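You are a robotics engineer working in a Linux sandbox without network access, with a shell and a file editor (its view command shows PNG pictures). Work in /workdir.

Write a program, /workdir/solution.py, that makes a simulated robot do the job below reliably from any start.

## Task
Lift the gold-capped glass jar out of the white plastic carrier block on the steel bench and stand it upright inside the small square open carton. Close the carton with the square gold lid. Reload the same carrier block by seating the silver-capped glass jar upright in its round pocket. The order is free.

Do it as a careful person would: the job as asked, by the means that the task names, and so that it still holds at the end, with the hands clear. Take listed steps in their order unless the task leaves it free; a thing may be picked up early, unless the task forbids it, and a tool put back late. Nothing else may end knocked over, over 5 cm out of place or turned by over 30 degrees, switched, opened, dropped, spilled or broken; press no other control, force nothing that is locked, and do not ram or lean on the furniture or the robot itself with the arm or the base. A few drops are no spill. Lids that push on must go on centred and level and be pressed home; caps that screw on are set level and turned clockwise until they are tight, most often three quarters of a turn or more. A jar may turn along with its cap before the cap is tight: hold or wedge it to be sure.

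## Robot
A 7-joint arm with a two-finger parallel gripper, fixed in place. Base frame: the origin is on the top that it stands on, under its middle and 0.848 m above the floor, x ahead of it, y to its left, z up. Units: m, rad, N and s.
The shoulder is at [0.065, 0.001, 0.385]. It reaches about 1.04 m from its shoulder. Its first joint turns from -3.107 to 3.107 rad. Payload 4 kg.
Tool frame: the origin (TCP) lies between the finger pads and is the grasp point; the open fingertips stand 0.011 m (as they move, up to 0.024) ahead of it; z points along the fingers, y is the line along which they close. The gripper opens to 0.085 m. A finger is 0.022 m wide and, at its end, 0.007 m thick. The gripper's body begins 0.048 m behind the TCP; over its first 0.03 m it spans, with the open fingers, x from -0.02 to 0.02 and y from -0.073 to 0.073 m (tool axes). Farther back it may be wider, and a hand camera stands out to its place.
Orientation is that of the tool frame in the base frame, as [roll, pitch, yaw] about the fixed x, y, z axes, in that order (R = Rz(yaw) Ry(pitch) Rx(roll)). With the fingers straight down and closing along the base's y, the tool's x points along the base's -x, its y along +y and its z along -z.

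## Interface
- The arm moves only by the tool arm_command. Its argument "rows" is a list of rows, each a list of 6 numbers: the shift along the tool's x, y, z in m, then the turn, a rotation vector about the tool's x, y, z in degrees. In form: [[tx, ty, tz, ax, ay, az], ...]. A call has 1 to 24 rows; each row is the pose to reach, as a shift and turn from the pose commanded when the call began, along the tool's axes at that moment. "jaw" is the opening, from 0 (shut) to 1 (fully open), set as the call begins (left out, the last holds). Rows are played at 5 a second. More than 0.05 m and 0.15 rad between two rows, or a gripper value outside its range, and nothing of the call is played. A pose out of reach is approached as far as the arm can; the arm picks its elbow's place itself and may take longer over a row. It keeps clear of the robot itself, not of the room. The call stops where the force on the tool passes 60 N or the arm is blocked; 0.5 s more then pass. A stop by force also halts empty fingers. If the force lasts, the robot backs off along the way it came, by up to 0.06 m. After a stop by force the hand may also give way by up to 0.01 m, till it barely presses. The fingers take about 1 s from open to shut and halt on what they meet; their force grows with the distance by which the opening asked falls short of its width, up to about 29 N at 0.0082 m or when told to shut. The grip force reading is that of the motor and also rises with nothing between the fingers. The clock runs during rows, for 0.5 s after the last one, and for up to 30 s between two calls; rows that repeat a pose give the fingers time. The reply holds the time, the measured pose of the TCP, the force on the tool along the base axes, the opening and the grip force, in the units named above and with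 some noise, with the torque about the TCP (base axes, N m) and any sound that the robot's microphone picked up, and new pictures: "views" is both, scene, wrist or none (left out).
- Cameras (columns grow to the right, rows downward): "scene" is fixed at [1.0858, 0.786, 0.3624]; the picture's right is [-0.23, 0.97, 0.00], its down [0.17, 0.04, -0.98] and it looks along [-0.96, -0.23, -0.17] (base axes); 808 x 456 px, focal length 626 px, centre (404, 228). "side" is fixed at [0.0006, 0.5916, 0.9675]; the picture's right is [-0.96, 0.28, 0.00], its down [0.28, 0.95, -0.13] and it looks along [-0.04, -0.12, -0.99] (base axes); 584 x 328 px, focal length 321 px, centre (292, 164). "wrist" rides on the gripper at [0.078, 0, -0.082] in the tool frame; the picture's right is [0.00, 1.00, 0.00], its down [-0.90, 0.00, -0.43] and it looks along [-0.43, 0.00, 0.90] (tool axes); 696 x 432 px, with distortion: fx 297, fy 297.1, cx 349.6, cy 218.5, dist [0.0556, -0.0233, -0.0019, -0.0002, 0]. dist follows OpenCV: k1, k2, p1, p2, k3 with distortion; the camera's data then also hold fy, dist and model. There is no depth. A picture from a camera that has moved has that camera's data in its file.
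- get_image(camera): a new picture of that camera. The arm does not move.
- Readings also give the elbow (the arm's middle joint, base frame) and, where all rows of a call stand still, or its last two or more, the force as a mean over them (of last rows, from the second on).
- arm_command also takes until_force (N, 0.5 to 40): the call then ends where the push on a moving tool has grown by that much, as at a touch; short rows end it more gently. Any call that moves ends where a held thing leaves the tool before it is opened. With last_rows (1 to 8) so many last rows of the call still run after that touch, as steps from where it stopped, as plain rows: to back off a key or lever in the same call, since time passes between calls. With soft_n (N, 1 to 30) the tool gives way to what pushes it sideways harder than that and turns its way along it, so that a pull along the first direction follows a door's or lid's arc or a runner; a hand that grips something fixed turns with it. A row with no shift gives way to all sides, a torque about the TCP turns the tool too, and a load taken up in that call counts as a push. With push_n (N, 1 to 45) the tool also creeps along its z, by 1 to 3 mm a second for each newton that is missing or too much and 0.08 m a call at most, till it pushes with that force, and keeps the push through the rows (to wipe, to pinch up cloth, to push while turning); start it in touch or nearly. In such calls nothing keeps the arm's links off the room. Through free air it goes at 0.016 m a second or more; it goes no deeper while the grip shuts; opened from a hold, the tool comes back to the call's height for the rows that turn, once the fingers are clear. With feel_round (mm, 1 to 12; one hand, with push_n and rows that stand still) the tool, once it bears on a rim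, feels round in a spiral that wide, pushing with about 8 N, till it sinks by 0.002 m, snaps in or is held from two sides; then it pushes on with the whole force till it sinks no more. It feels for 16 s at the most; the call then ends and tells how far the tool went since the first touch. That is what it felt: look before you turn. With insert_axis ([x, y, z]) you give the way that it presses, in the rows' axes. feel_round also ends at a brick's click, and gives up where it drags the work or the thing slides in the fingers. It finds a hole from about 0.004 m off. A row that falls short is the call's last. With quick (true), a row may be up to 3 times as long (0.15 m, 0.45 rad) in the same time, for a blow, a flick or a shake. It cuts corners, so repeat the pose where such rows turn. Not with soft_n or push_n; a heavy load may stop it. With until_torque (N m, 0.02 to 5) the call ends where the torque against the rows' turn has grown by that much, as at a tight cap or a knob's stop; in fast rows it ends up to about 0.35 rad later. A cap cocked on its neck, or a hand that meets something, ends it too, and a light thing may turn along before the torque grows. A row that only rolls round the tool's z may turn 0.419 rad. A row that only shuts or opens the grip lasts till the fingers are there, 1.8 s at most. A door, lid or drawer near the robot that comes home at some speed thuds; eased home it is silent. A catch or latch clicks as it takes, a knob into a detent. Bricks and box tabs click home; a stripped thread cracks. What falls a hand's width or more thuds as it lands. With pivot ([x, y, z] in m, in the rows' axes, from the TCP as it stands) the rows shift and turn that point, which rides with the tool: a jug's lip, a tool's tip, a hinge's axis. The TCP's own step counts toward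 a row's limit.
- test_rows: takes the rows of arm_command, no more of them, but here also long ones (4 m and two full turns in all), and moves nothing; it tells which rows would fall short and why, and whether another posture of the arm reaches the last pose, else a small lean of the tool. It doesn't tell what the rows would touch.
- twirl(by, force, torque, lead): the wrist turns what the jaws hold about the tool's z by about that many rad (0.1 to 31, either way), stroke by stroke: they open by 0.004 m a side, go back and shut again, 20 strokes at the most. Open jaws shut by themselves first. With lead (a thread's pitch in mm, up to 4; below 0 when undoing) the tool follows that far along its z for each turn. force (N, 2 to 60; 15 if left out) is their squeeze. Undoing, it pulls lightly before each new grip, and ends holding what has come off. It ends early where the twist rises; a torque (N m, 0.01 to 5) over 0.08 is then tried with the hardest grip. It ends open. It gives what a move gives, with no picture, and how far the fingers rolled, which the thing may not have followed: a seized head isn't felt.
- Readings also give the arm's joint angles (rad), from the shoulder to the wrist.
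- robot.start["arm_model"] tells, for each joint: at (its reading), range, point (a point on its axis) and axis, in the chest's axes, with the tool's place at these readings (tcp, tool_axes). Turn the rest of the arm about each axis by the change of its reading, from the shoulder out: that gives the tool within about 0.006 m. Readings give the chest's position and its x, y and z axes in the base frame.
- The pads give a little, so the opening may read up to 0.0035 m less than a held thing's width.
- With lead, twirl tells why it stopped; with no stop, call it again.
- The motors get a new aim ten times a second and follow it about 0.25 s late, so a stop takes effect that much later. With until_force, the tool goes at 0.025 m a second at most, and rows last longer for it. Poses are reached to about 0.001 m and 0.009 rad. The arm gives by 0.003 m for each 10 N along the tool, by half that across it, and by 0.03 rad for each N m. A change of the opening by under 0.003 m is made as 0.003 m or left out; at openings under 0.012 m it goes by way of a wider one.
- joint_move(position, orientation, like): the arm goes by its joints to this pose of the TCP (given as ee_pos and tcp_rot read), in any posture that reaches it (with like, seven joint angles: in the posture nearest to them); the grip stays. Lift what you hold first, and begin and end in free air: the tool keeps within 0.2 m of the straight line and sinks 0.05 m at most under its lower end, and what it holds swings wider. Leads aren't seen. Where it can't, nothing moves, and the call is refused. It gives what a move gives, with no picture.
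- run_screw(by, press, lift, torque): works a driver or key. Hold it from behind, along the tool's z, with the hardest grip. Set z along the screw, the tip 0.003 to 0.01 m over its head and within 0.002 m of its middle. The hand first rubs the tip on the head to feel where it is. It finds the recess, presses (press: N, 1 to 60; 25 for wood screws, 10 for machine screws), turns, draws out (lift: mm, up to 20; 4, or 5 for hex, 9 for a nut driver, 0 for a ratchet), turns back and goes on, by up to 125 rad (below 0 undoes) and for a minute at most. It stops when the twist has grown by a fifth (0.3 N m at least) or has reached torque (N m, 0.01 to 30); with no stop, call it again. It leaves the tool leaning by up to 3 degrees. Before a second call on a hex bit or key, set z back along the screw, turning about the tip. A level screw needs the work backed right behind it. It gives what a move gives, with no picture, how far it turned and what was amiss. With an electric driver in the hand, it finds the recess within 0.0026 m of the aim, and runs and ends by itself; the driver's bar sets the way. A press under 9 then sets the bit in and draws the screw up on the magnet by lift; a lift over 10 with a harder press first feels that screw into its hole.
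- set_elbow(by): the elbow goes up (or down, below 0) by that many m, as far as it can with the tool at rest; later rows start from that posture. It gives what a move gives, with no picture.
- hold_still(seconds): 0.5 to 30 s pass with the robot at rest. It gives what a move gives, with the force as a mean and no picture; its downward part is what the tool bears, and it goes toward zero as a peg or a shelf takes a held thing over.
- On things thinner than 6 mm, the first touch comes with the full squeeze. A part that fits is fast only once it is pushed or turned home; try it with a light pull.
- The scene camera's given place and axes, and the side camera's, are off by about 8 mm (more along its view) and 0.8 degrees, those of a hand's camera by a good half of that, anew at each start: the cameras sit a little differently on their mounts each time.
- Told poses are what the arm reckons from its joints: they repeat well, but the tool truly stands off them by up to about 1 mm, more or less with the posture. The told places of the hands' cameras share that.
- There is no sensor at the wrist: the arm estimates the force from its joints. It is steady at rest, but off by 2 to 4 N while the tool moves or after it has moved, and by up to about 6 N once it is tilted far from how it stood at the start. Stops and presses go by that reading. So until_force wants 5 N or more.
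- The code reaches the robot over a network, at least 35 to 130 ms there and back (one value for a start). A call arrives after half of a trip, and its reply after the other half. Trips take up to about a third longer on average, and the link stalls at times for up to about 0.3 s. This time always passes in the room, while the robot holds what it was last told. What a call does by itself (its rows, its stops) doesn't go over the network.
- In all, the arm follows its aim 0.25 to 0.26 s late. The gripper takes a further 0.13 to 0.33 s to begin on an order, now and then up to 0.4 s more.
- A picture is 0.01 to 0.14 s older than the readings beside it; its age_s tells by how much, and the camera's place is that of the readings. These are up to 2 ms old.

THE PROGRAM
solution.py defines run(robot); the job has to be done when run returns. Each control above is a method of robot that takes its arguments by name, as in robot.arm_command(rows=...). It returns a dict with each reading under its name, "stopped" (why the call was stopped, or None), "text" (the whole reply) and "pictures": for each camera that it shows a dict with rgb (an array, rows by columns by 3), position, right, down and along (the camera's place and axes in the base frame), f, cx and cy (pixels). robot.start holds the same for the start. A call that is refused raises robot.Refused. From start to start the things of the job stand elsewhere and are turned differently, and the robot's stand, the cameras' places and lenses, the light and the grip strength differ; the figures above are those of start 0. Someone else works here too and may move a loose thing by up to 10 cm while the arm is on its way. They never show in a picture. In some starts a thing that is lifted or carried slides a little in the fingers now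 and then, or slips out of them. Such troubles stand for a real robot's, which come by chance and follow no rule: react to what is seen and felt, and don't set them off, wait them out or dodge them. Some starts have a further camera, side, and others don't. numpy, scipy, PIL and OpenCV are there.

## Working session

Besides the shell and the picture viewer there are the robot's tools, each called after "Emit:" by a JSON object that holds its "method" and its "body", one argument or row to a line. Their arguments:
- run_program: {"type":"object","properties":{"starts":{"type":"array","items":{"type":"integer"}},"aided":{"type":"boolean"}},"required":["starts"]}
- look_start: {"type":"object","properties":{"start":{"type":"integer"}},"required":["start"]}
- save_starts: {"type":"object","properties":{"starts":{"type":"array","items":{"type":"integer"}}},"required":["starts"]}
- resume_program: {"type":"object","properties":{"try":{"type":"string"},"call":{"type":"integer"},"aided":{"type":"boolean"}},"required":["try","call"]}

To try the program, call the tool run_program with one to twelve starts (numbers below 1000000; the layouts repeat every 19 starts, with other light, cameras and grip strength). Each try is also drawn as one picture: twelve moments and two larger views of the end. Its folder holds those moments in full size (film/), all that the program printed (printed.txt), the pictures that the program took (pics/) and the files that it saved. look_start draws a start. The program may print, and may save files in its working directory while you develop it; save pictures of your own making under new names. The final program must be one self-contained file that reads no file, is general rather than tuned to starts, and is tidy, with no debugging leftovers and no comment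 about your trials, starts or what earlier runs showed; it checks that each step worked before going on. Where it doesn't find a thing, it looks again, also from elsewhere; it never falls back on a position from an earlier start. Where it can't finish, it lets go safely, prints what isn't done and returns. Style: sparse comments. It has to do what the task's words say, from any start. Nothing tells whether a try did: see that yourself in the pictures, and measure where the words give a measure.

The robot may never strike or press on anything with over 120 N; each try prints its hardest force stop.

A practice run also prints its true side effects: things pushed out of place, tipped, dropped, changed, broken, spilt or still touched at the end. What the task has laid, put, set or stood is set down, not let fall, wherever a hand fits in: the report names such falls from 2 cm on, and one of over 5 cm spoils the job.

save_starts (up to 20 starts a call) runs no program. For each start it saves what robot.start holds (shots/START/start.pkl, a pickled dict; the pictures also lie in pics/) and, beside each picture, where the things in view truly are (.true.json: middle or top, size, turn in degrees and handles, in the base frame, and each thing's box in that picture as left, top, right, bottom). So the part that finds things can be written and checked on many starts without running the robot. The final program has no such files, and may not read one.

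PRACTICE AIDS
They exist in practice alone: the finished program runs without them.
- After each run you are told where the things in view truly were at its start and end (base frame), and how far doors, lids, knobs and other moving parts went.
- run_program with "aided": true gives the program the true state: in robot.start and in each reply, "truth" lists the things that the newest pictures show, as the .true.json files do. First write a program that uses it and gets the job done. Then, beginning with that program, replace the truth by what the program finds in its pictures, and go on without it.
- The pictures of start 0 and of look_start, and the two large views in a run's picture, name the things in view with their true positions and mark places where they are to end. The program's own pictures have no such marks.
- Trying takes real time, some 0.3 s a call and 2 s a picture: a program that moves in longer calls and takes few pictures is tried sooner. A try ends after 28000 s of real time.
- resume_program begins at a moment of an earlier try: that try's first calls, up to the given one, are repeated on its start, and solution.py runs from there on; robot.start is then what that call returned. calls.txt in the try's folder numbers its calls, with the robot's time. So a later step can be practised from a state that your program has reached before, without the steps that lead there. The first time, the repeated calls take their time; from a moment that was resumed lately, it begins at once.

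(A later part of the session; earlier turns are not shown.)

View /workdir/tmp/s.png

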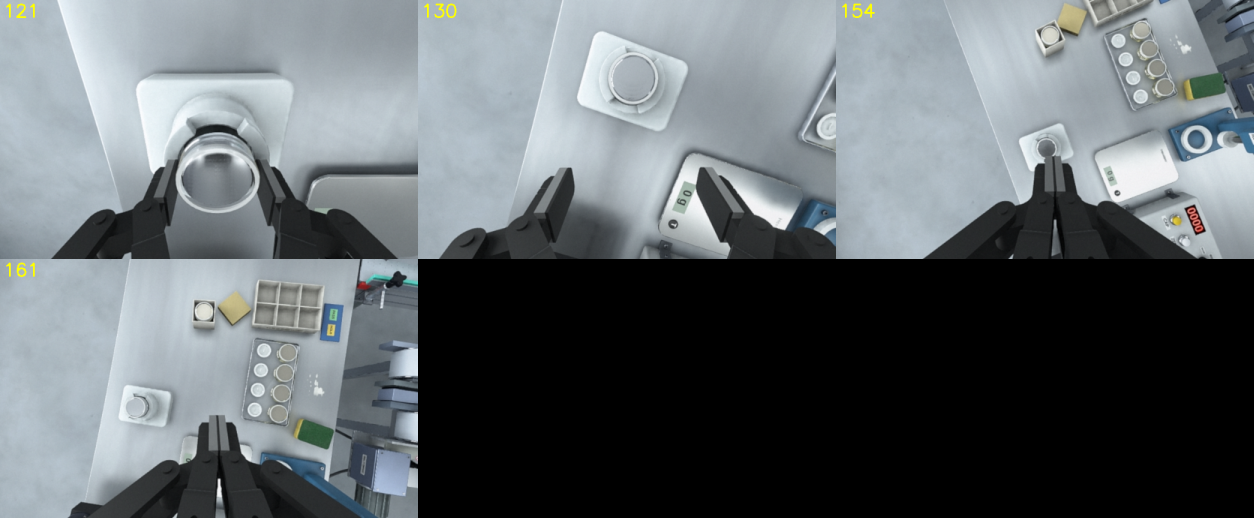

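```bash
cd /workdir && wc -l src/*.py && cat build.py && cat src/a_base.py src/b_see.py
```

```text
  158 src/a_base.py
  424 src/b_see.py
  207 src/c_arm.py
  404 src/d_bench.py
  428 src/e_job.py
   14 src/plan0.py
 1635 total
import sys,glob,re
mode=sys.argv[1]; parts=[]
for f in sorted(glob.glob('/workdir/src/[a-z]_*.py')):
    L=[l for l in open(f).read().split('\n') if not l.endswith('# build: drop') and not (mode=='final' and l.endswith('# dev'))]
    parts.append('\n'.join(L).strip('\n'))
s='\n\n\n'.join(parts)+'\n'
if mode!='final':
    for extra in sys.argv[2:]: s+=open(extra).read()
    s+=open('/workdir/dev/rec.py').read()
open('/workdir/solution.py','w').write(s); print(len(s.split('\n')),'lines')
"""Packs the gold-capped jar in its carton, closes it, and reloads the carrier with the silver-capped jar."""
import cv2
import numpy as np
from scipy import fft, ndimage
from scipy.optimize import least_squares
from scipy.spatial.transform import Rotation

rad = np.radians
UP = np.array([0.0, 0.0, 1.0])
SHOULDER = np.array([0.06, 0.0, 0.385])
UPPER_ARM, FOREARM, HAND, JAW = 0.4208, 0.3144, 0.3095, 0.085
# The robot's own mast and base plate, as blocks for clearance().
MAST = (-0.053, 0.19, 0, 0, 0, 0.035, 2.0)
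PLATE = (0.02, 0.05, 0, 0.12, 0.18, 0, 0.1)
# Joints 2 to 7 with the hand above the shoulder, and with it well above the bench.
FOLDED, UNFOLDED = (-1.0, 0, 1.7, 0, 1.9, 0), (0.1, 0, 1.6, 0, 1.0, 0)

JAR_R, JAR_H, CAP_H = 0.028, 0.049, 0.021
BOX_W, BOX_H, BOX_FLOOR = 0.068, 0.054, 0.003
LID_W, LID_H, LID_SEATED = 0.077, 0.016, 0.058
COLLAR_R, COLLAR_H, POCKET_FLOOR, JAR_SEATED = 0.0405, 0.089, 0.062, 0.111
BASE_L, BASE_W, BASE_H = 0.147, 0.111, 0.038
TILTS, RUN_UP, TRIES = rad(np.arange(0, 61, 5)), 0.06, 16

# ---------------------------------------------------------------- geometry


def unit(az):
    return np.stack([np.cos(az), np.sin(az), np.zeros(np.shape(az))], -1)


def wrap(a, period):
    return (a + period / 2) % period - period / 2


def turn(vec):
    return cv2.Rodrigues(np.array(vec, float))[0]


def radial(p):
    p = np.asarray(p)
    return np.arctan2(p[..., 1] - SHOULDER[1], p[..., 0] - SHOULDER[0])


def at(p, z):
    return np.array([p[0], p[1], z])


def apart(p, q):
    return np.linalg.norm(p[..., :2] - q[..., :2], axis=-1)


def excess(value, limit):
    return np.maximum(value - limit, 0)


def frame(az, tilt):
    """Tool axes: fingers leaning by tilt towards az, closing level, camera on the az side."""
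    z = np.sin(tilt) * unit(az) - np.cos(tilt) * UP
    x = np.cos(tilt) * unit(az) + np.sin(tilt) * UP
    return np.c_[x, np.cross(z, x), z]


def fingertip(width):
    return np.interp(width, [0, 0.03, 0.056, 0.077, 0.085], [0.0242, 0.0236, 0.0199, 0.014, 0.0109])


def circle(r, z, n, arc=np.pi):
    a = (np.arange(n // 2) + 0.5) / (n // 2) * arc - arc / 2
    normal = unit(np.r_[a, a + np.pi])
    return normal * r + z * UP, normal


def rectangle(length, width, z, n, part=0.85):
    points, normals = [], []
    for k in range(4):
        out, side = (length, width) if k % 2 == 0 else (width, length)
        for t in np.linspace(-part, part, n // 4):
            points.append(unit(k * np.pi / 2) * out / 2 + unit((k + 1) * np.pi / 2) * t * side / 2 + z * UP)
            normals.append(unit(k * np.pi / 2))
    return np.array(points), np.array(normals)


class Pose:
    """A place with its axes, or an array of them."""

    def __init__(self, p, axes=np.eye(3)):
        self.p, self.axes = np.asarray(p, float), np.asarray(axes, float)

    def __matmul__(self, other):
        return Pose(self.p + (self.axes @ other.p[..., None])[..., 0], self.axes @ other.axes)

    def __getitem__(self, index):
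        p, axes = np.broadcast_arrays(self.p[..., None], self.axes)
        return Pose(p[..., 0][index], axes[index])

    @property
    def ahead(self):
        return np.cross(UP, self.axes[..., 1])

    @property
    def lean(self):
        return np.arccos(np.clip(self.axes[..., 2, 2], -1, 1))

    def inverse(self):
        return Pose(-self.p @ self.axes, self.axes.T)

    def points(self, local):
        return self.p[..., None, :] + local @ self.axes.swapaxes(-1, -2)

    def shifted(self, shift):
        return Pose(self.p + shift, self.axes)

    def raised(self, by):
        return self.shifted(np.multiply.outer(by, UP))

    def towards(self, goal, step):
        """Evenly spaced poses on the straight way to the goal."""
        spin = Rotation.from_matrix(goal.axes @ self.axes.T).as_rotvec()
        n = int(np.ceil(max(step, np.linalg.norm(goal.p - self.p), np.linalg.norm(spin) / 3) / step))
        return [Pose(self.p + f * (goal.p - self.p), turn(f * spin) @ self.axes) for f in np.arange(1, n + 1) / n]


def standing(top, yaw=0.0):
    return Pose(top, turn(yaw * UP))


def stack(poses):
    return Pose([q.p for q in poses], [q.axes for q in poses])


def distance(points, blocks):
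    """Signed distance from upright blocks (x, y, yaw, half length, half width, rounding, height)."""
    gap = np.ones(points.shape[:-1])
    for x, y, yaw, length, width, rounding, height in blocks:
        q = np.abs((points - [x, y, 0]) @ turn(yaw * UP))[..., :2] - [length, width]
        side = np.linalg.norm(excess(q, 0), axis=-1) + np.minimum(q.max(-1), 0) - rounding
        above = points[..., 2] - height
        gap = np.minimum(gap, np.hypot(excess(side, 0), excess(above, 0)) + np.minimum(np.maximum(side, above), 0))
    return gap


def clearance(pose, spheres, blocks):
    """The least gap between the blocks and the spheres (x, y, z, radius) that ride with the pose."""
    gap = np.inf
    for part in np.array_split(spheres, 1 + pose.p.size * len(spheres) // 150000):
        gap = np.minimum(gap, (distance(pose.points(part[:, :3]), blocks) - part[:, 3]).min(-1, initial=np.inf))
    return gap


def lowest(pose, spheres):
    return pose.p[..., 2] + (pose.axes[..., 2, :] @ spheres[:, :3].T - spheres[:, 3]).min(-1)


def outside(points, corners):
    """How far points lie outside the area that the corners span, seen from above."""
    ways = circle(1, 0, 36)[1].T
    return (points @ ways - (np.array(corners) @ ways).max(0)).max(-1)
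from a_base import *  # build: drop

# ---------------------------------------------------------------- edge models

GREY, YELLOW = 0, 1
ALWAYS, FACING, AVERTED, INSIDE, BESIDE = range(5)
CREASE, CONTOUR, PLAIN = range(3)


class Shape:
    """Level outlines below the middle of a thing's top. Each has a channel, a sign
    (1: inner side brighter, -1: darker, 0: either) and a rule for when it shows.
    band holds points that are all lit alike."""

    def __init__(self, period, opening, *outlines, band=None):
        self.period, self.opening, self.band = period, opening, band
        self.points = np.vstack([o[0][0] for o in outlines])
        self.normals = np.vstack([o[0][1] for o in outlines])
        self.channel, self.sign, self.rule = (
            np.concatenate([np.full(len(o[0][0]), o[k]) for o in outlines]) for k in (1, 2, 3))
        self.size = np.hypot(*self.points[:, :2].T).max()

    def shown(self, eye):
        ray = eye - self.points
        facing = np.sum(ray * self.normals, 1) > 0
        rim = self.points[:, :2] - ray[:, :2] * (self.points[:, 2] / ray[:, 2])[:, None]
        reach = np.abs(rim).max(1) if self.period == np.pi / 2 else np.hypot(*rim.T)
        middle = np.hypot(*((rim + self.points[:, :2]) / 2).T)
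        beside = np.minimum(reach, middle) > COLLAR_R + 0.004
        return np.choose(self.rule, [True, facing, ~facing, reach < self.opening, beside])


CAP = Shape(0, 0,
            (circle(0.0276, 0, 48), GREY, 0, ALWAYS),
            (circle(0.0245, 0, 48), GREY, 0, ALWAYS),
            band=np.vstack([circle(r, 0, 48)[0] for r in (0.0254, 0.0267)]))
LID = Shape(np.pi / 2, 0,
            (rectangle(LID_W, LID_W, 0, 56), YELLOW, 1, AVERTED),
            (rectangle(LID_W, LID_W, 0, 56), GREY, 1, FACING),
            (rectangle(LID_W, LID_W, -LID_H, 56), YELLOW, 1, FACING))
RIM = ((rectangle(BOX_W, BOX_W, 0, 56), GREY, 0, ALWAYS),
       (rectangle(0.062, 0.062, 0, 56), GREY, -1, ALWAYS))
EMPTY_BOX = Shape(np.pi / 2, 0.030, *RIM,
                  (rectangle(0.062, 0.062, BOX_FLOOR - BOX_H, 32), GREY, -1, INSIDE))
BOX = Shape(np.pi / 2, 0, *RIM)
BLOCK = ((rectangle(BASE_L - 0.0015, BASE_W - 0.0015, BASE_H - COLLAR_H, 80, 0.75), GREY, 0, BESIDE),)
LOADED_CARRIER = Shape(np.pi, 0, *BLOCK,
                       (circle(COLLAR_R, 0, 24, rad(100)), GREY, 1, FACING),
                       (circle(0.0276, JAR_SEATED - COLLAR_H, 24), GREY, 0, ALWAYS),
                       (circle(0.0245, JAR_SEATED - COLLAR_H, 24), GREY, 0, ALWAYS))
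EMPTY_CARRIER = Shape(np.pi, 0.028, *BLOCK,
                      (circle(COLLAR_R, 0, 40, rad(100)), GREY, 1, ALWAYS),
                      (circle(0.0297, 0, 32, rad(100)), GREY, -1, ALWAYS),
                      (circle(0.0286, POCKET_FLOOR - COLLAR_H, 48), GREY, -1, INSIDE))


# ---------------------------------------------------------------- pictures

def sample(image, uv):
    uv = np.asarray(uv, np.float32)
    flat = uv.reshape(len(uv), -1, 2)
    out = cv2.remap(image, flat[..., 0], flat[..., 1], cv2.INTER_LINEAR)
    return out.reshape(uv.shape[:-1] + image.shape[2:])


class Camera:
    """mount is the hand camera's error: a turn and a shift in its own axes."""

    def __init__(self, picture, mount):
        self.lens = {name: value for name, value in picture.items() if name != 'rgb'}
        self.mount = mount
        u, _, vt = np.linalg.svd(np.array([picture['right'], picture['down'], picture['along']]).T)
        self.told_axes, self.told_eye = u @ vt, np.array(picture['position'])

    @property
    def eye(self):
        return self.told_eye + self.told_axes @ self.mount[3:]

    @property
    def axes(self):
        return self.told_axes @ turn(self.mount[:3])

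    def project(self, points):
        p = self.lens
        c = (points - self.eye) @ self.axes
        depth = np.maximum(c[..., 2], 1e-3)
        x, y = np.clip(c[..., 0] / depth, -1.6, 1.6), np.clip(c[..., 1] / depth, -1.2, 1.2)
        k1, k2, p1, p2, k3 = p.get('dist', np.zeros(5))
        r2 = x * x + y * y
        gain = 1 + r2 * (k1 + r2 * (k2 + r2 * k3))
        u = p['f'] * (x * gain + 2 * p1 * x * y + p2 * (r2 + 2 * x * x)) + p['cx']
        v = p.get('fy', p['f']) * (y * gain + p1 * (r2 + 2 * y * y) + 2 * p2 * x * y) + p['cy']
        return np.where(c[..., 2:] > 0.01, np.stack([u, v], -1), -99)

    def cast(self, uv, z):
        """Where a pixel's ray meets the level z."""
        p = self.lens
        matrix = np.array([[p['f'], 0, p['cx']], [0, p.get('fy', p['f']), p['cy']], [0, 0, 1]])
        x, y = cv2.undistortPoints(np.float64(uv).reshape(1, 1, 2), matrix, p.get('dist', np.zeros(5)))[0, 0]
        ray = self.axes @ [x, y, 1]
        return self.eye + ray * (z - self.eye[2]) / min(ray[2], -0.02)


class View(Camera):
    """A picture with its camera; free marks what the hand and its load do not hide."""

    def __init__(self, picture, mount):
        super().__init__(picture, mount)
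        r, g, b = np.moveaxis(cv2.GaussianBlur(np.float32(picture['rgb']), (0, 0), 0.7) + 12, 2, 0)
        self.grey = 120 * np.log((r + g + b) / 3 + 30)
        self.yellow = cv2.GaussianBlur(100 * np.log((r + g) / (2 * b)), (0, 0), 0.7)
        self.slopes = np.dstack([cv2.Sobel(c, cv2.CV_32F, dx, 1 - dx, scale=0.125)
                                 for c in (self.grey, self.yellow) for dx in (1, 0)])
        self.hand = None
        self.free = np.zeros(self.grey.shape, np.float32)
        self.free[3:-3, 3:-3] = 1

    def hide(self, points, margin):
        hull = cv2.convexHull(np.round(self.project(points)).astype(np.int32))
        cv2.fillConvexPoly(self.free, hull, 0)
        cv2.polylines(self.free, [hull], True, 0, 2 * margin)

    def hide_fingers(self, hand, width):
        self.hand = hand
        tip, y = fingertip(width), width / 2
        pad = [(0.011, y, tip), (0.011, y + 0.008, tip), (0.011, y, tip - 0.04), (0.012, y + 0.02, tip - 0.04)]
        link = [(0.018, y + 0.004, tip - 0.04), (0.018, y + 0.028, tip - 0.045), (0.02, 0.012, -0.075),
                (0.02, 0.07, -0.065)]
        for part in (pad, link):
            for side in (-1, 1):
                corners = np.array([(s * x, side * y, z) for x, y, z in part for s in (-1, 1)])
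                self.hide(hand.points(corners), 6 if self.mount.any() else 22)
        self.free[-14:] = 0

    def discount(self, shape, pose):
        """Wipes out the edges of a thing that is known to stand there."""
        uv, _, _, seen = self.outline(shape, pose)
        for pixel in np.round(uv[seen]).astype(int).tolist():
            cv2.circle(self.slopes, pixel, 3, 0, -1)

    def busy(self, points):
        """The share of the points that lie on edges; near 0 on the bare bench."""
        uv = self.project(points)
        free = sample(self.free, uv) > 0.99
        return np.sum(free & (np.linalg.norm(sample(self.slopes, uv)[..., :2], axis=-1) > 3), -1) / (free.sum(-1) + 1)

    def tint(self, points):
        """Their median yellowness."""
        uv = self.project(points)
        values = sample(self.yellow, uv)[sample(self.free, uv) > 0.99]
        return float(np.median(values)) if len(values) else 0.0

    def grain(self, channel, blur):
        """The direction of the edges around each pixel, as a doubled angle's cosine and sine."""
        g = self.slopes[..., 2 * channel:2 * channel + 2] @ [1, 1j]
        field = g * g / (np.abs(g) ** 2 + 2)
        return cv2.GaussianBlur(np.float32(np.dstack([field.real, field.imag])), (0, 0), blur)

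    def outline(self, shape, pose):
        """The shape's points in the picture, their outward normals there, and which of them show."""
        points = pose.points(shape.points)
        uv = self.project(points)
        along = self.project(points + 1e-4 * np.cross(UP, shape.normals) @ pose.axes.T) - uv
        normal = along[:, ::-1] * [-1, 1] / (np.linalg.norm(along, axis=1)[:, None] + 1e-9)
        shown = shape.shown((self.eye - pose.p) @ pose.axes)
        return uv, normal, shown, shown & (sample(self.free, uv) > 0.99)

    def edges(self, shape, uv, normal, offsets):
        """Edge strength and edge likeness (-1 to 1) at offsets along the normals."""
        slopes = sample(self.slopes, uv[:, None] + offsets[:, None] * normal[:, None])
        g = np.where(shape.channel[:, None, None] == GREY, slopes[..., :2], slopes[..., 2:])
        across = -np.sum(g * normal[:, None], 2)
        power = np.sum(g * g, 2)
        across = np.where(shape.sign[:, None] == 0, np.abs(across), np.maximum(across * shape.sign[:, None], 0))
        return across, np.maximum(2 * across ** 2 - power, -0.3 * power) / (power + 1.5)

    def match(self, shape, pose):
        """How well the shape fits there (up to 1), and the share of it that is in sight."""
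        uv, normal, shown, seen = self.outline(shape, pose)
        if seen.sum() < 8:
            return 0.0, 0.0
        likeness = self.edges(shape, uv, normal, np.array([-0.6, 0, 0.6]))[1].max(1)
        score = float(likeness[seen].mean())
        if shape.band is not None:
            uv = self.project(pose.points(shape.band))
            grey = sample(self.grey, uv)[sample(self.free, uv) > 0.99]
            score -= 0.02 * np.abs(grey - np.median(grey)).mean() - 0.08 if len(grey) else 0
        return score, seen.sum() / shown.sum()

    def fit(self, shape, place, start, spread, spans):
        """Moves the numbers that place() turns into a pose until the shape lies on the picture's edges."""
        x, spread = np.array(start, float), np.array(spread, float)
        for span in spans:
            uv, normal, _, seen = self.outline(shape, place(x))
            offsets = np.arange(-span, span + 0.1, 0.25)
            strength, likeness = self.edges(shape, uv, normal, offsets)
            peak = (strength >= np.roll(strength, 1, 1)) & (strength > np.roll(strength, -1, 1))
            peak[:, [0, -1]] = False
            merit = peak * np.maximum(likeness, 0) * strength ** 0.3 * np.exp(-(offsets / span) ** 2)
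            best = merit.argmax(1)
            rows = np.arange(len(uv))
            weight = seen * peak[rows, best] * np.maximum(likeness[rows, best], 0)
            slope = np.array([np.sum((self.outline(shape, place(x + 0.01 * step))[0] - uv) * normal, 1) * 100
                              for step in np.diag(spread)]).T
            move = np.zeros(len(x))
            for _ in range(4):
                w = weight / (1 + ((offsets[best] - slope @ move) / (0.3 * span)) ** 2)
                move = np.linalg.solve(slope.T * w @ slope + np.eye(len(x)),
                                       slope.T * w @ offsets[best] - (x - start) / spread)
            x += move * spread
        return x

    def settle(self, shape, place, starts, spread):
        """The best fit that can be reached from any of the starts."""
        def merit(x):
            return self.match(shape, place(x))[0]

        starts = sorted(starts, key=merit, reverse=True)[:3]
        spans = (4, 3, 2, 2) if shape.band is None else (2, 2, 1.5)
        return max((self.fit(shape, place, x, spread, spans) for x in starts), key=merit)

    def search(self, shape, z, around, radius, count):
        """The best fitting places (x, y, yaw) of an upright shape with its top at z."""
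        cell = np.clip(np.linalg.norm(self.eye - at(around, z)) / 380, 0.0006, 0.002)
        n = fft.next_fast_len(int(2 * (radius + shape.size) / cell) + 4)
        line = (np.arange(n) - n // 2) * cell
        xs, ys = np.meshgrid(around[0] + line, around[1] + line, indexing='ij')
        used = np.isin(shape.rule, (ALWAYS, AVERTED, BESIDE))
        layers = []
        for level in np.unique(shape.points[used, 2]):
            pick = used & (shape.points[:, 2] == level)
            grid = np.dstack([xs, ys, np.full_like(xs, z + level)])
            uv = np.concatenate([np.float32(self.project(rows)) for rows in np.array_split(grid, 8)])
            plane = sample((self.grey, self.yellow)[shape.channel[pick][0]], uv)
            g = cv2.Sobel(plane, cv2.CV_32F, 0, 1, scale=0.125) + 1j * cv2.Sobel(plane, cv2.CV_32F, 1, 0, scale=0.125)
            field = ndimage.gaussian_filter(g * g / (np.abs(g) ** 2 + 2) * (sample(self.free, uv) > 0.99), 0.7)
            layers.append((pick, fft.fft2(field.astype(np.complex64))))
        best, yaws = np.full((n, n), -1.0), np.zeros((n, n))
        for yaw in np.arange(0, shape.period + 1e-6, 0.003 / shape.size):
            total = 0
            for pick, spectrum in layers:
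                i, j = np.round(shape.points[pick] @ turn(yaw * UP).T / cell).astype(int)[:, :2].T
                normal = shape.normals[pick] @ turn(yaw * UP).T
                kernel = np.zeros((n, n), np.complex64)
                np.add.at(kernel, (i, j), (normal[:, 0] + 1j * normal[:, 1]) ** 2)
                total = total + spectrum * np.conj(fft.fft2(kernel))
            score = fft.ifft2(total).real / used.sum()
            yaws[score > best] = yaw
            best = np.maximum(best, score)
        peaks = (best == ndimage.maximum_filter(best, int(0.008 / cell))) & (best > 0.1)
        peaks &= np.hypot(xs - around[0], ys - around[1]) < radius
        order = np.argsort(-best[peaks])[:count]
        return np.c_[xs[peaks], ys[peaks], yaws[peaks]][order]

    def find(self, shape, z, around, radius, count=6):
        """Sightings of an upright shape, the best first."""
        found = []
        for x, y, yaw in self.search(shape, z, around, radius, count):
            top = np.array([x, y, z])
            ray = top - self.eye
            basis = np.c_[np.eye(3)[:, :2], ray]

            def place(v):
                return standing(top + basis @ v[:3], v[3])

            steps = np.arange(-2, 3) * 0.0018 if shape.band is None else np.arange(-4, 5) * 0.0012
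            starts = [(dx, dy, 0, yaw) for dx in steps for dy in steps]
            v = self.settle(shape, place, starts, [0.005, 0.005, 0.002 / np.linalg.norm(ray), 0.1])
            found.append(Sighting(self, shape, z, place(v)))
        return sorted(found, key=lambda s: -s.score * min(1, s.share / 0.8))


class Sighting:
    """An upright shape as one view shows it; it follows later corrections of the camera's mount.
    grip is the hand's pose if the fingers were shut on it."""

    def __init__(self, view, shape, z, pose):
        self.camera, self.shape, self.z, self.grip = Camera(view.lens, view.mount), shape, z, None
        self.score, self.share = view.match(shape, pose)
        self.local = (pose.p - view.eye) @ view.axes
        self.heading = pose.axes[:, 0] @ view.axes

    @property
    def top(self):
        ray = self.camera.axes @ self.local
        return self.camera.eye + ray * (self.z - self.camera.eye[2]) / ray[2]

    @property
    def height(self):
        """The top's height as told by its size in the picture."""
        return (self.camera.eye + self.camera.axes @ self.local)[2]

    @property
    def yaw(self):
        x, y, _ = self.camera.axes @ self.heading
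        return np.arctan2(y, x)


def calibrate(mount, groups):
    """Sets the mount so that the sightings within each group, of one thing at one place, agree,
    and a thing that was seen in the grip lies midway between the pads."""
    groups = [g for g in groups if g]
    seen, index = sum(groups, []), np.repeat(np.arange(len(groups)), [len(g) for g in groups])
    cameras = Pose([s.camera.told_eye for s in seen], [s.camera.told_axes for s in seen])
    reach = np.linalg.norm([s.local for s in seen], axis=1, keepdims=True)
    rays = np.array([s.local for s in seen]) / reach

    def errors(x):
        points = np.c_[x[6:].reshape(-1, 2)[index], [s.z for s in seen]]
        local = (np.einsum('ni,nij->nj', points - cameras.p, cameras.axes) - x[3:6]) @ turn(x[:3])
        return np.r_[x[:3] / 0.008, x[3:6] / 0.004, np.ravel(np.cross(local, rays) / (0.0005 + 0.0015 * reach)),
                     np.ravel((np.sum(local * rays, 1, keepdims=True) - reach) / (0.0007 + 0.06 * reach ** 2)),
                     [(p - s.grip.p) @ s.grip.axes[:, 1] / 0.0002 for p, s in zip(points, seen) if s.grip]]

    start = np.concatenate([mount] + [g[-1].top[:2] for g in groups])
    mount[:] = least_squares(errors, start, loss='soft_l1', f_scale=1.5, x_scale=0.001).x[:6]


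# ---------------------------------------------------------------- things in any pose

class Solid:
    """Short lines on a convex body, in groups of (points, directions, one face, other face, kind).
    A crease shows with either face, a contour with just one; plain lines run over even parts of the top."""

    def __init__(self, channel, hull, core, *groups):
        self.channel, self.hull, self.core = channel, hull, np.array([core])
        *parts, kind = map(np.vstack, zip(*[np.broadcast_arrays(*g[:4], [g[4]]) for g in groups]))
        self.parts, self.kind = np.float32(parts), kind[:, 0]
        self.middle = (parts[0].max(0) + parts[0].min(0)) / 2
        self.width, self.height = np.ptp(hull, axis=0)[1:]

    def lines(self, view, poses, plain):
        """Where the lines lie in the picture, their directions there, and their lengths if they face the camera."""
        pick = (self.kind == PLAIN) == plain
        points, directions, one, other = self.parts[:, pick]
        ray = np.float32((view.eye - poses.p)[:, None] @ poses.axes) - points
        one, other = np.sum(ray * one, 2) > 0, np.sum(ray * other, 2) > 0
        uv = view.project(poses.points(points))
        along = (view.project(poses.points(points + 0.001 * directions)) - uv) @ [1, 1j] + 1e-9
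        shown = (one ^ other) | (one & (self.kind[pick] != CONTOUR))
        return uv, along / np.abs(along), shown * np.abs(along)

    def match(self, views, poses, blur=0.7):
        """How well each of the poses fits the views, up to 1."""
        total, weight = np.zeros(len(poses.p)), np.full(len(poses.p), 5.0)
        for view in views:
            grain = view.grain(self.channel, blur)
            for part in (slice(k, k + 500) for k in range(0, len(total), 500)):
                uv, along, shown = self.lines(view, poses[part], False)
                free = sample(view.free, uv)
                total[part] -= np.sum(shown * free * np.real(sample(grain, uv) @ [1, -1j] * along ** 2), 1)
                weight[part] += np.sum(shown * (0.5 + 0.5 * free), 1)
        return total / weight

    def roughness(self, views, pose):
        total = weight = 2.0
        for view in views:
            uv, along, shown = self.lines(view, pose[None], True)
            shown *= sample(view.free, uv)
            slope = np.abs(np.real(sample(view.slopes, uv)[..., :2] @ [1, -1j] * along))
            total, weight = total + np.sum(shown * np.minimum(slope, 6)), weight + shown.sum()
        return total / weight

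    def bottom(self, poses):
        return poses.p[:, 2] + (poses.axes[:, 2] @ self.hull.T).min(1)

    def sunk(self, poses, blocks):
        return excess(-self.bottom(poses), 0.002) + excess(-clearance(poses, self.core, blocks), 0.003)

    def scatter(self, spot, blocks, n=60000):
        """Poses near the spot in which it may rest: flat or on its side on the bench, or any way against a block."""
        rng = np.random.default_rng(0)
        free = np.arange(n) % 3 > 0
        lean = np.where(free, np.arccos(rng.uniform(-1, 1, n)), rng.choice([0, 0.5, 0.5, 0.5, 1], n) * np.pi)
        angles = np.c_[rng.uniform(0, 6.3, n), lean, free * rng.uniform(0, 6.3, n)]
        poses = Pose(at(spot, 0) + rng.uniform(-0.06, 0.06, (n, 3)) * [1, 1, 0],
                     Rotation.from_euler('ZYZ', angles).as_matrix()) @ Pose(-self.middle)
        poses = poses.raised(free * rng.uniform(0, 0.1, n) - self.bottom(poses))
        touching = clearance(poses, np.c_[self.hull, np.zeros(len(self.hull))], blocks) < 0.012
        return poses[(self.sunk(poses, blocks) < 0.003) & (touching | ~free)]

    def anneal(self, views, poses, steps, blocks):
        """Shakes the best poses by ever smaller steps; none may sink into the bench or the blocks."""
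        rng = np.random.default_rng(0)
        for step in steps:
            merit = self.match(views, poses, 0.5 + 500 * step) - 40 * self.sunk(poses, blocks)
            best = np.argsort(-merit)[:int(4 + 1.2e7 * step ** 2)]
            shake = step * rng.normal(size=(1200, 6)) * (np.arange(1200) >= len(best))[:, None]
            nudge = Pose(self.middle + 0.5 * shake[:, :3], Rotation.from_rotvec(30 * shake[:, 3:]).as_matrix())
            poses = poses[np.resize(best, 1200)] @ nudge @ Pose(-self.middle)
        return merit[best[0]], poses[0]

    def locate(self, views, spot, blocks, axis):
        """Score and pose of the best fit near the spot. Its top is the plainer end, in doubt the one towards axis."""
        steps = 0.004 * 0.75 ** np.arange(10)
        fits = [self.anneal(views, self.scatter(spot, blocks), steps, blocks)]
        for spread, first in ((0.02, 2), (0.001, 6)):
            flips = Pose(2 * self.middle + np.outer(np.linspace(-spread, spread, 200), UP), np.diag([1, -1, -1]))
            fits.append(self.anneal(views, (max(fits, key=lambda fit: fit[0])[1] @ flips)[:], steps[first:], blocks))
        note('  locate', [(round(s, 2), round(self.roughness(views, q), 1), q.p.round(3).tolist(), round(np.degrees(q.lean))) for s, q in fits])  # dev
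        return max(fits, key=lambda fit: fit[0] - 0.1 * self.roughness(views, fit[1]) + 0.08 * axis @ fit[1].axes[:, 2])


def jar_solid(n=24):
    """The glass hardly shows, so the lines are those of the cap."""
    rim, out = circle(JAR_R, 0, n)
    along = np.cross(UP, out)
    half, edge = np.tan(np.pi / n) * along, JAR_R * unit(np.arange(16) * np.pi / 8)
    return Solid(GREY, np.vstack([edge, edge - JAR_H * UP]), (0, 0, -JAR_H / 2, JAR_H / 2),
                 (0.0276 * out, along, out, UP, CREASE), (0.0245 * out, along, UP, UP, CREASE),
                 (rim - 0.004 * UP, along, out, out, CREASE),
                 (rim - CAP_H * UP, along, out, -UP, CREASE), (0.025 * out - CAP_H * UP, along, -UP, -UP, CREASE),
                 *[(rim - z * UP, UP, out + half, out - half, CONTOUR) for z in (0.004, 0.0105, 0.017)],
                 (0.0276 * out - 0.002 * UP, along, out, out, PLAIN), (0.018 * out, along, UP, UP, PLAIN))


def lid_solid():
    rim, out = rectangle(LID_W, LID_W, 0, 28)
    along = np.cross(UP, out)
    corners, edge = (out + along)[::7] * LID_W / 2, rectangle(LID_W, LID_W, 0, 20, 1)[0]
    return Solid(YELLOW, np.vstack([edge, edge - LID_H * UP]), (0, 0, 0, 0),
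                 (rim, along, out, UP, CONTOUR), (rim - LID_H * UP, along, out, -UP, CONTOUR),
                 *[(corners - z * UP, UP, out[::7], along[::7], CONTOUR) for z in (0.005, 0.011)],
                 *[(rim * k, out, UP, UP, PLAIN) for k in (0.84, 0.92)])
```

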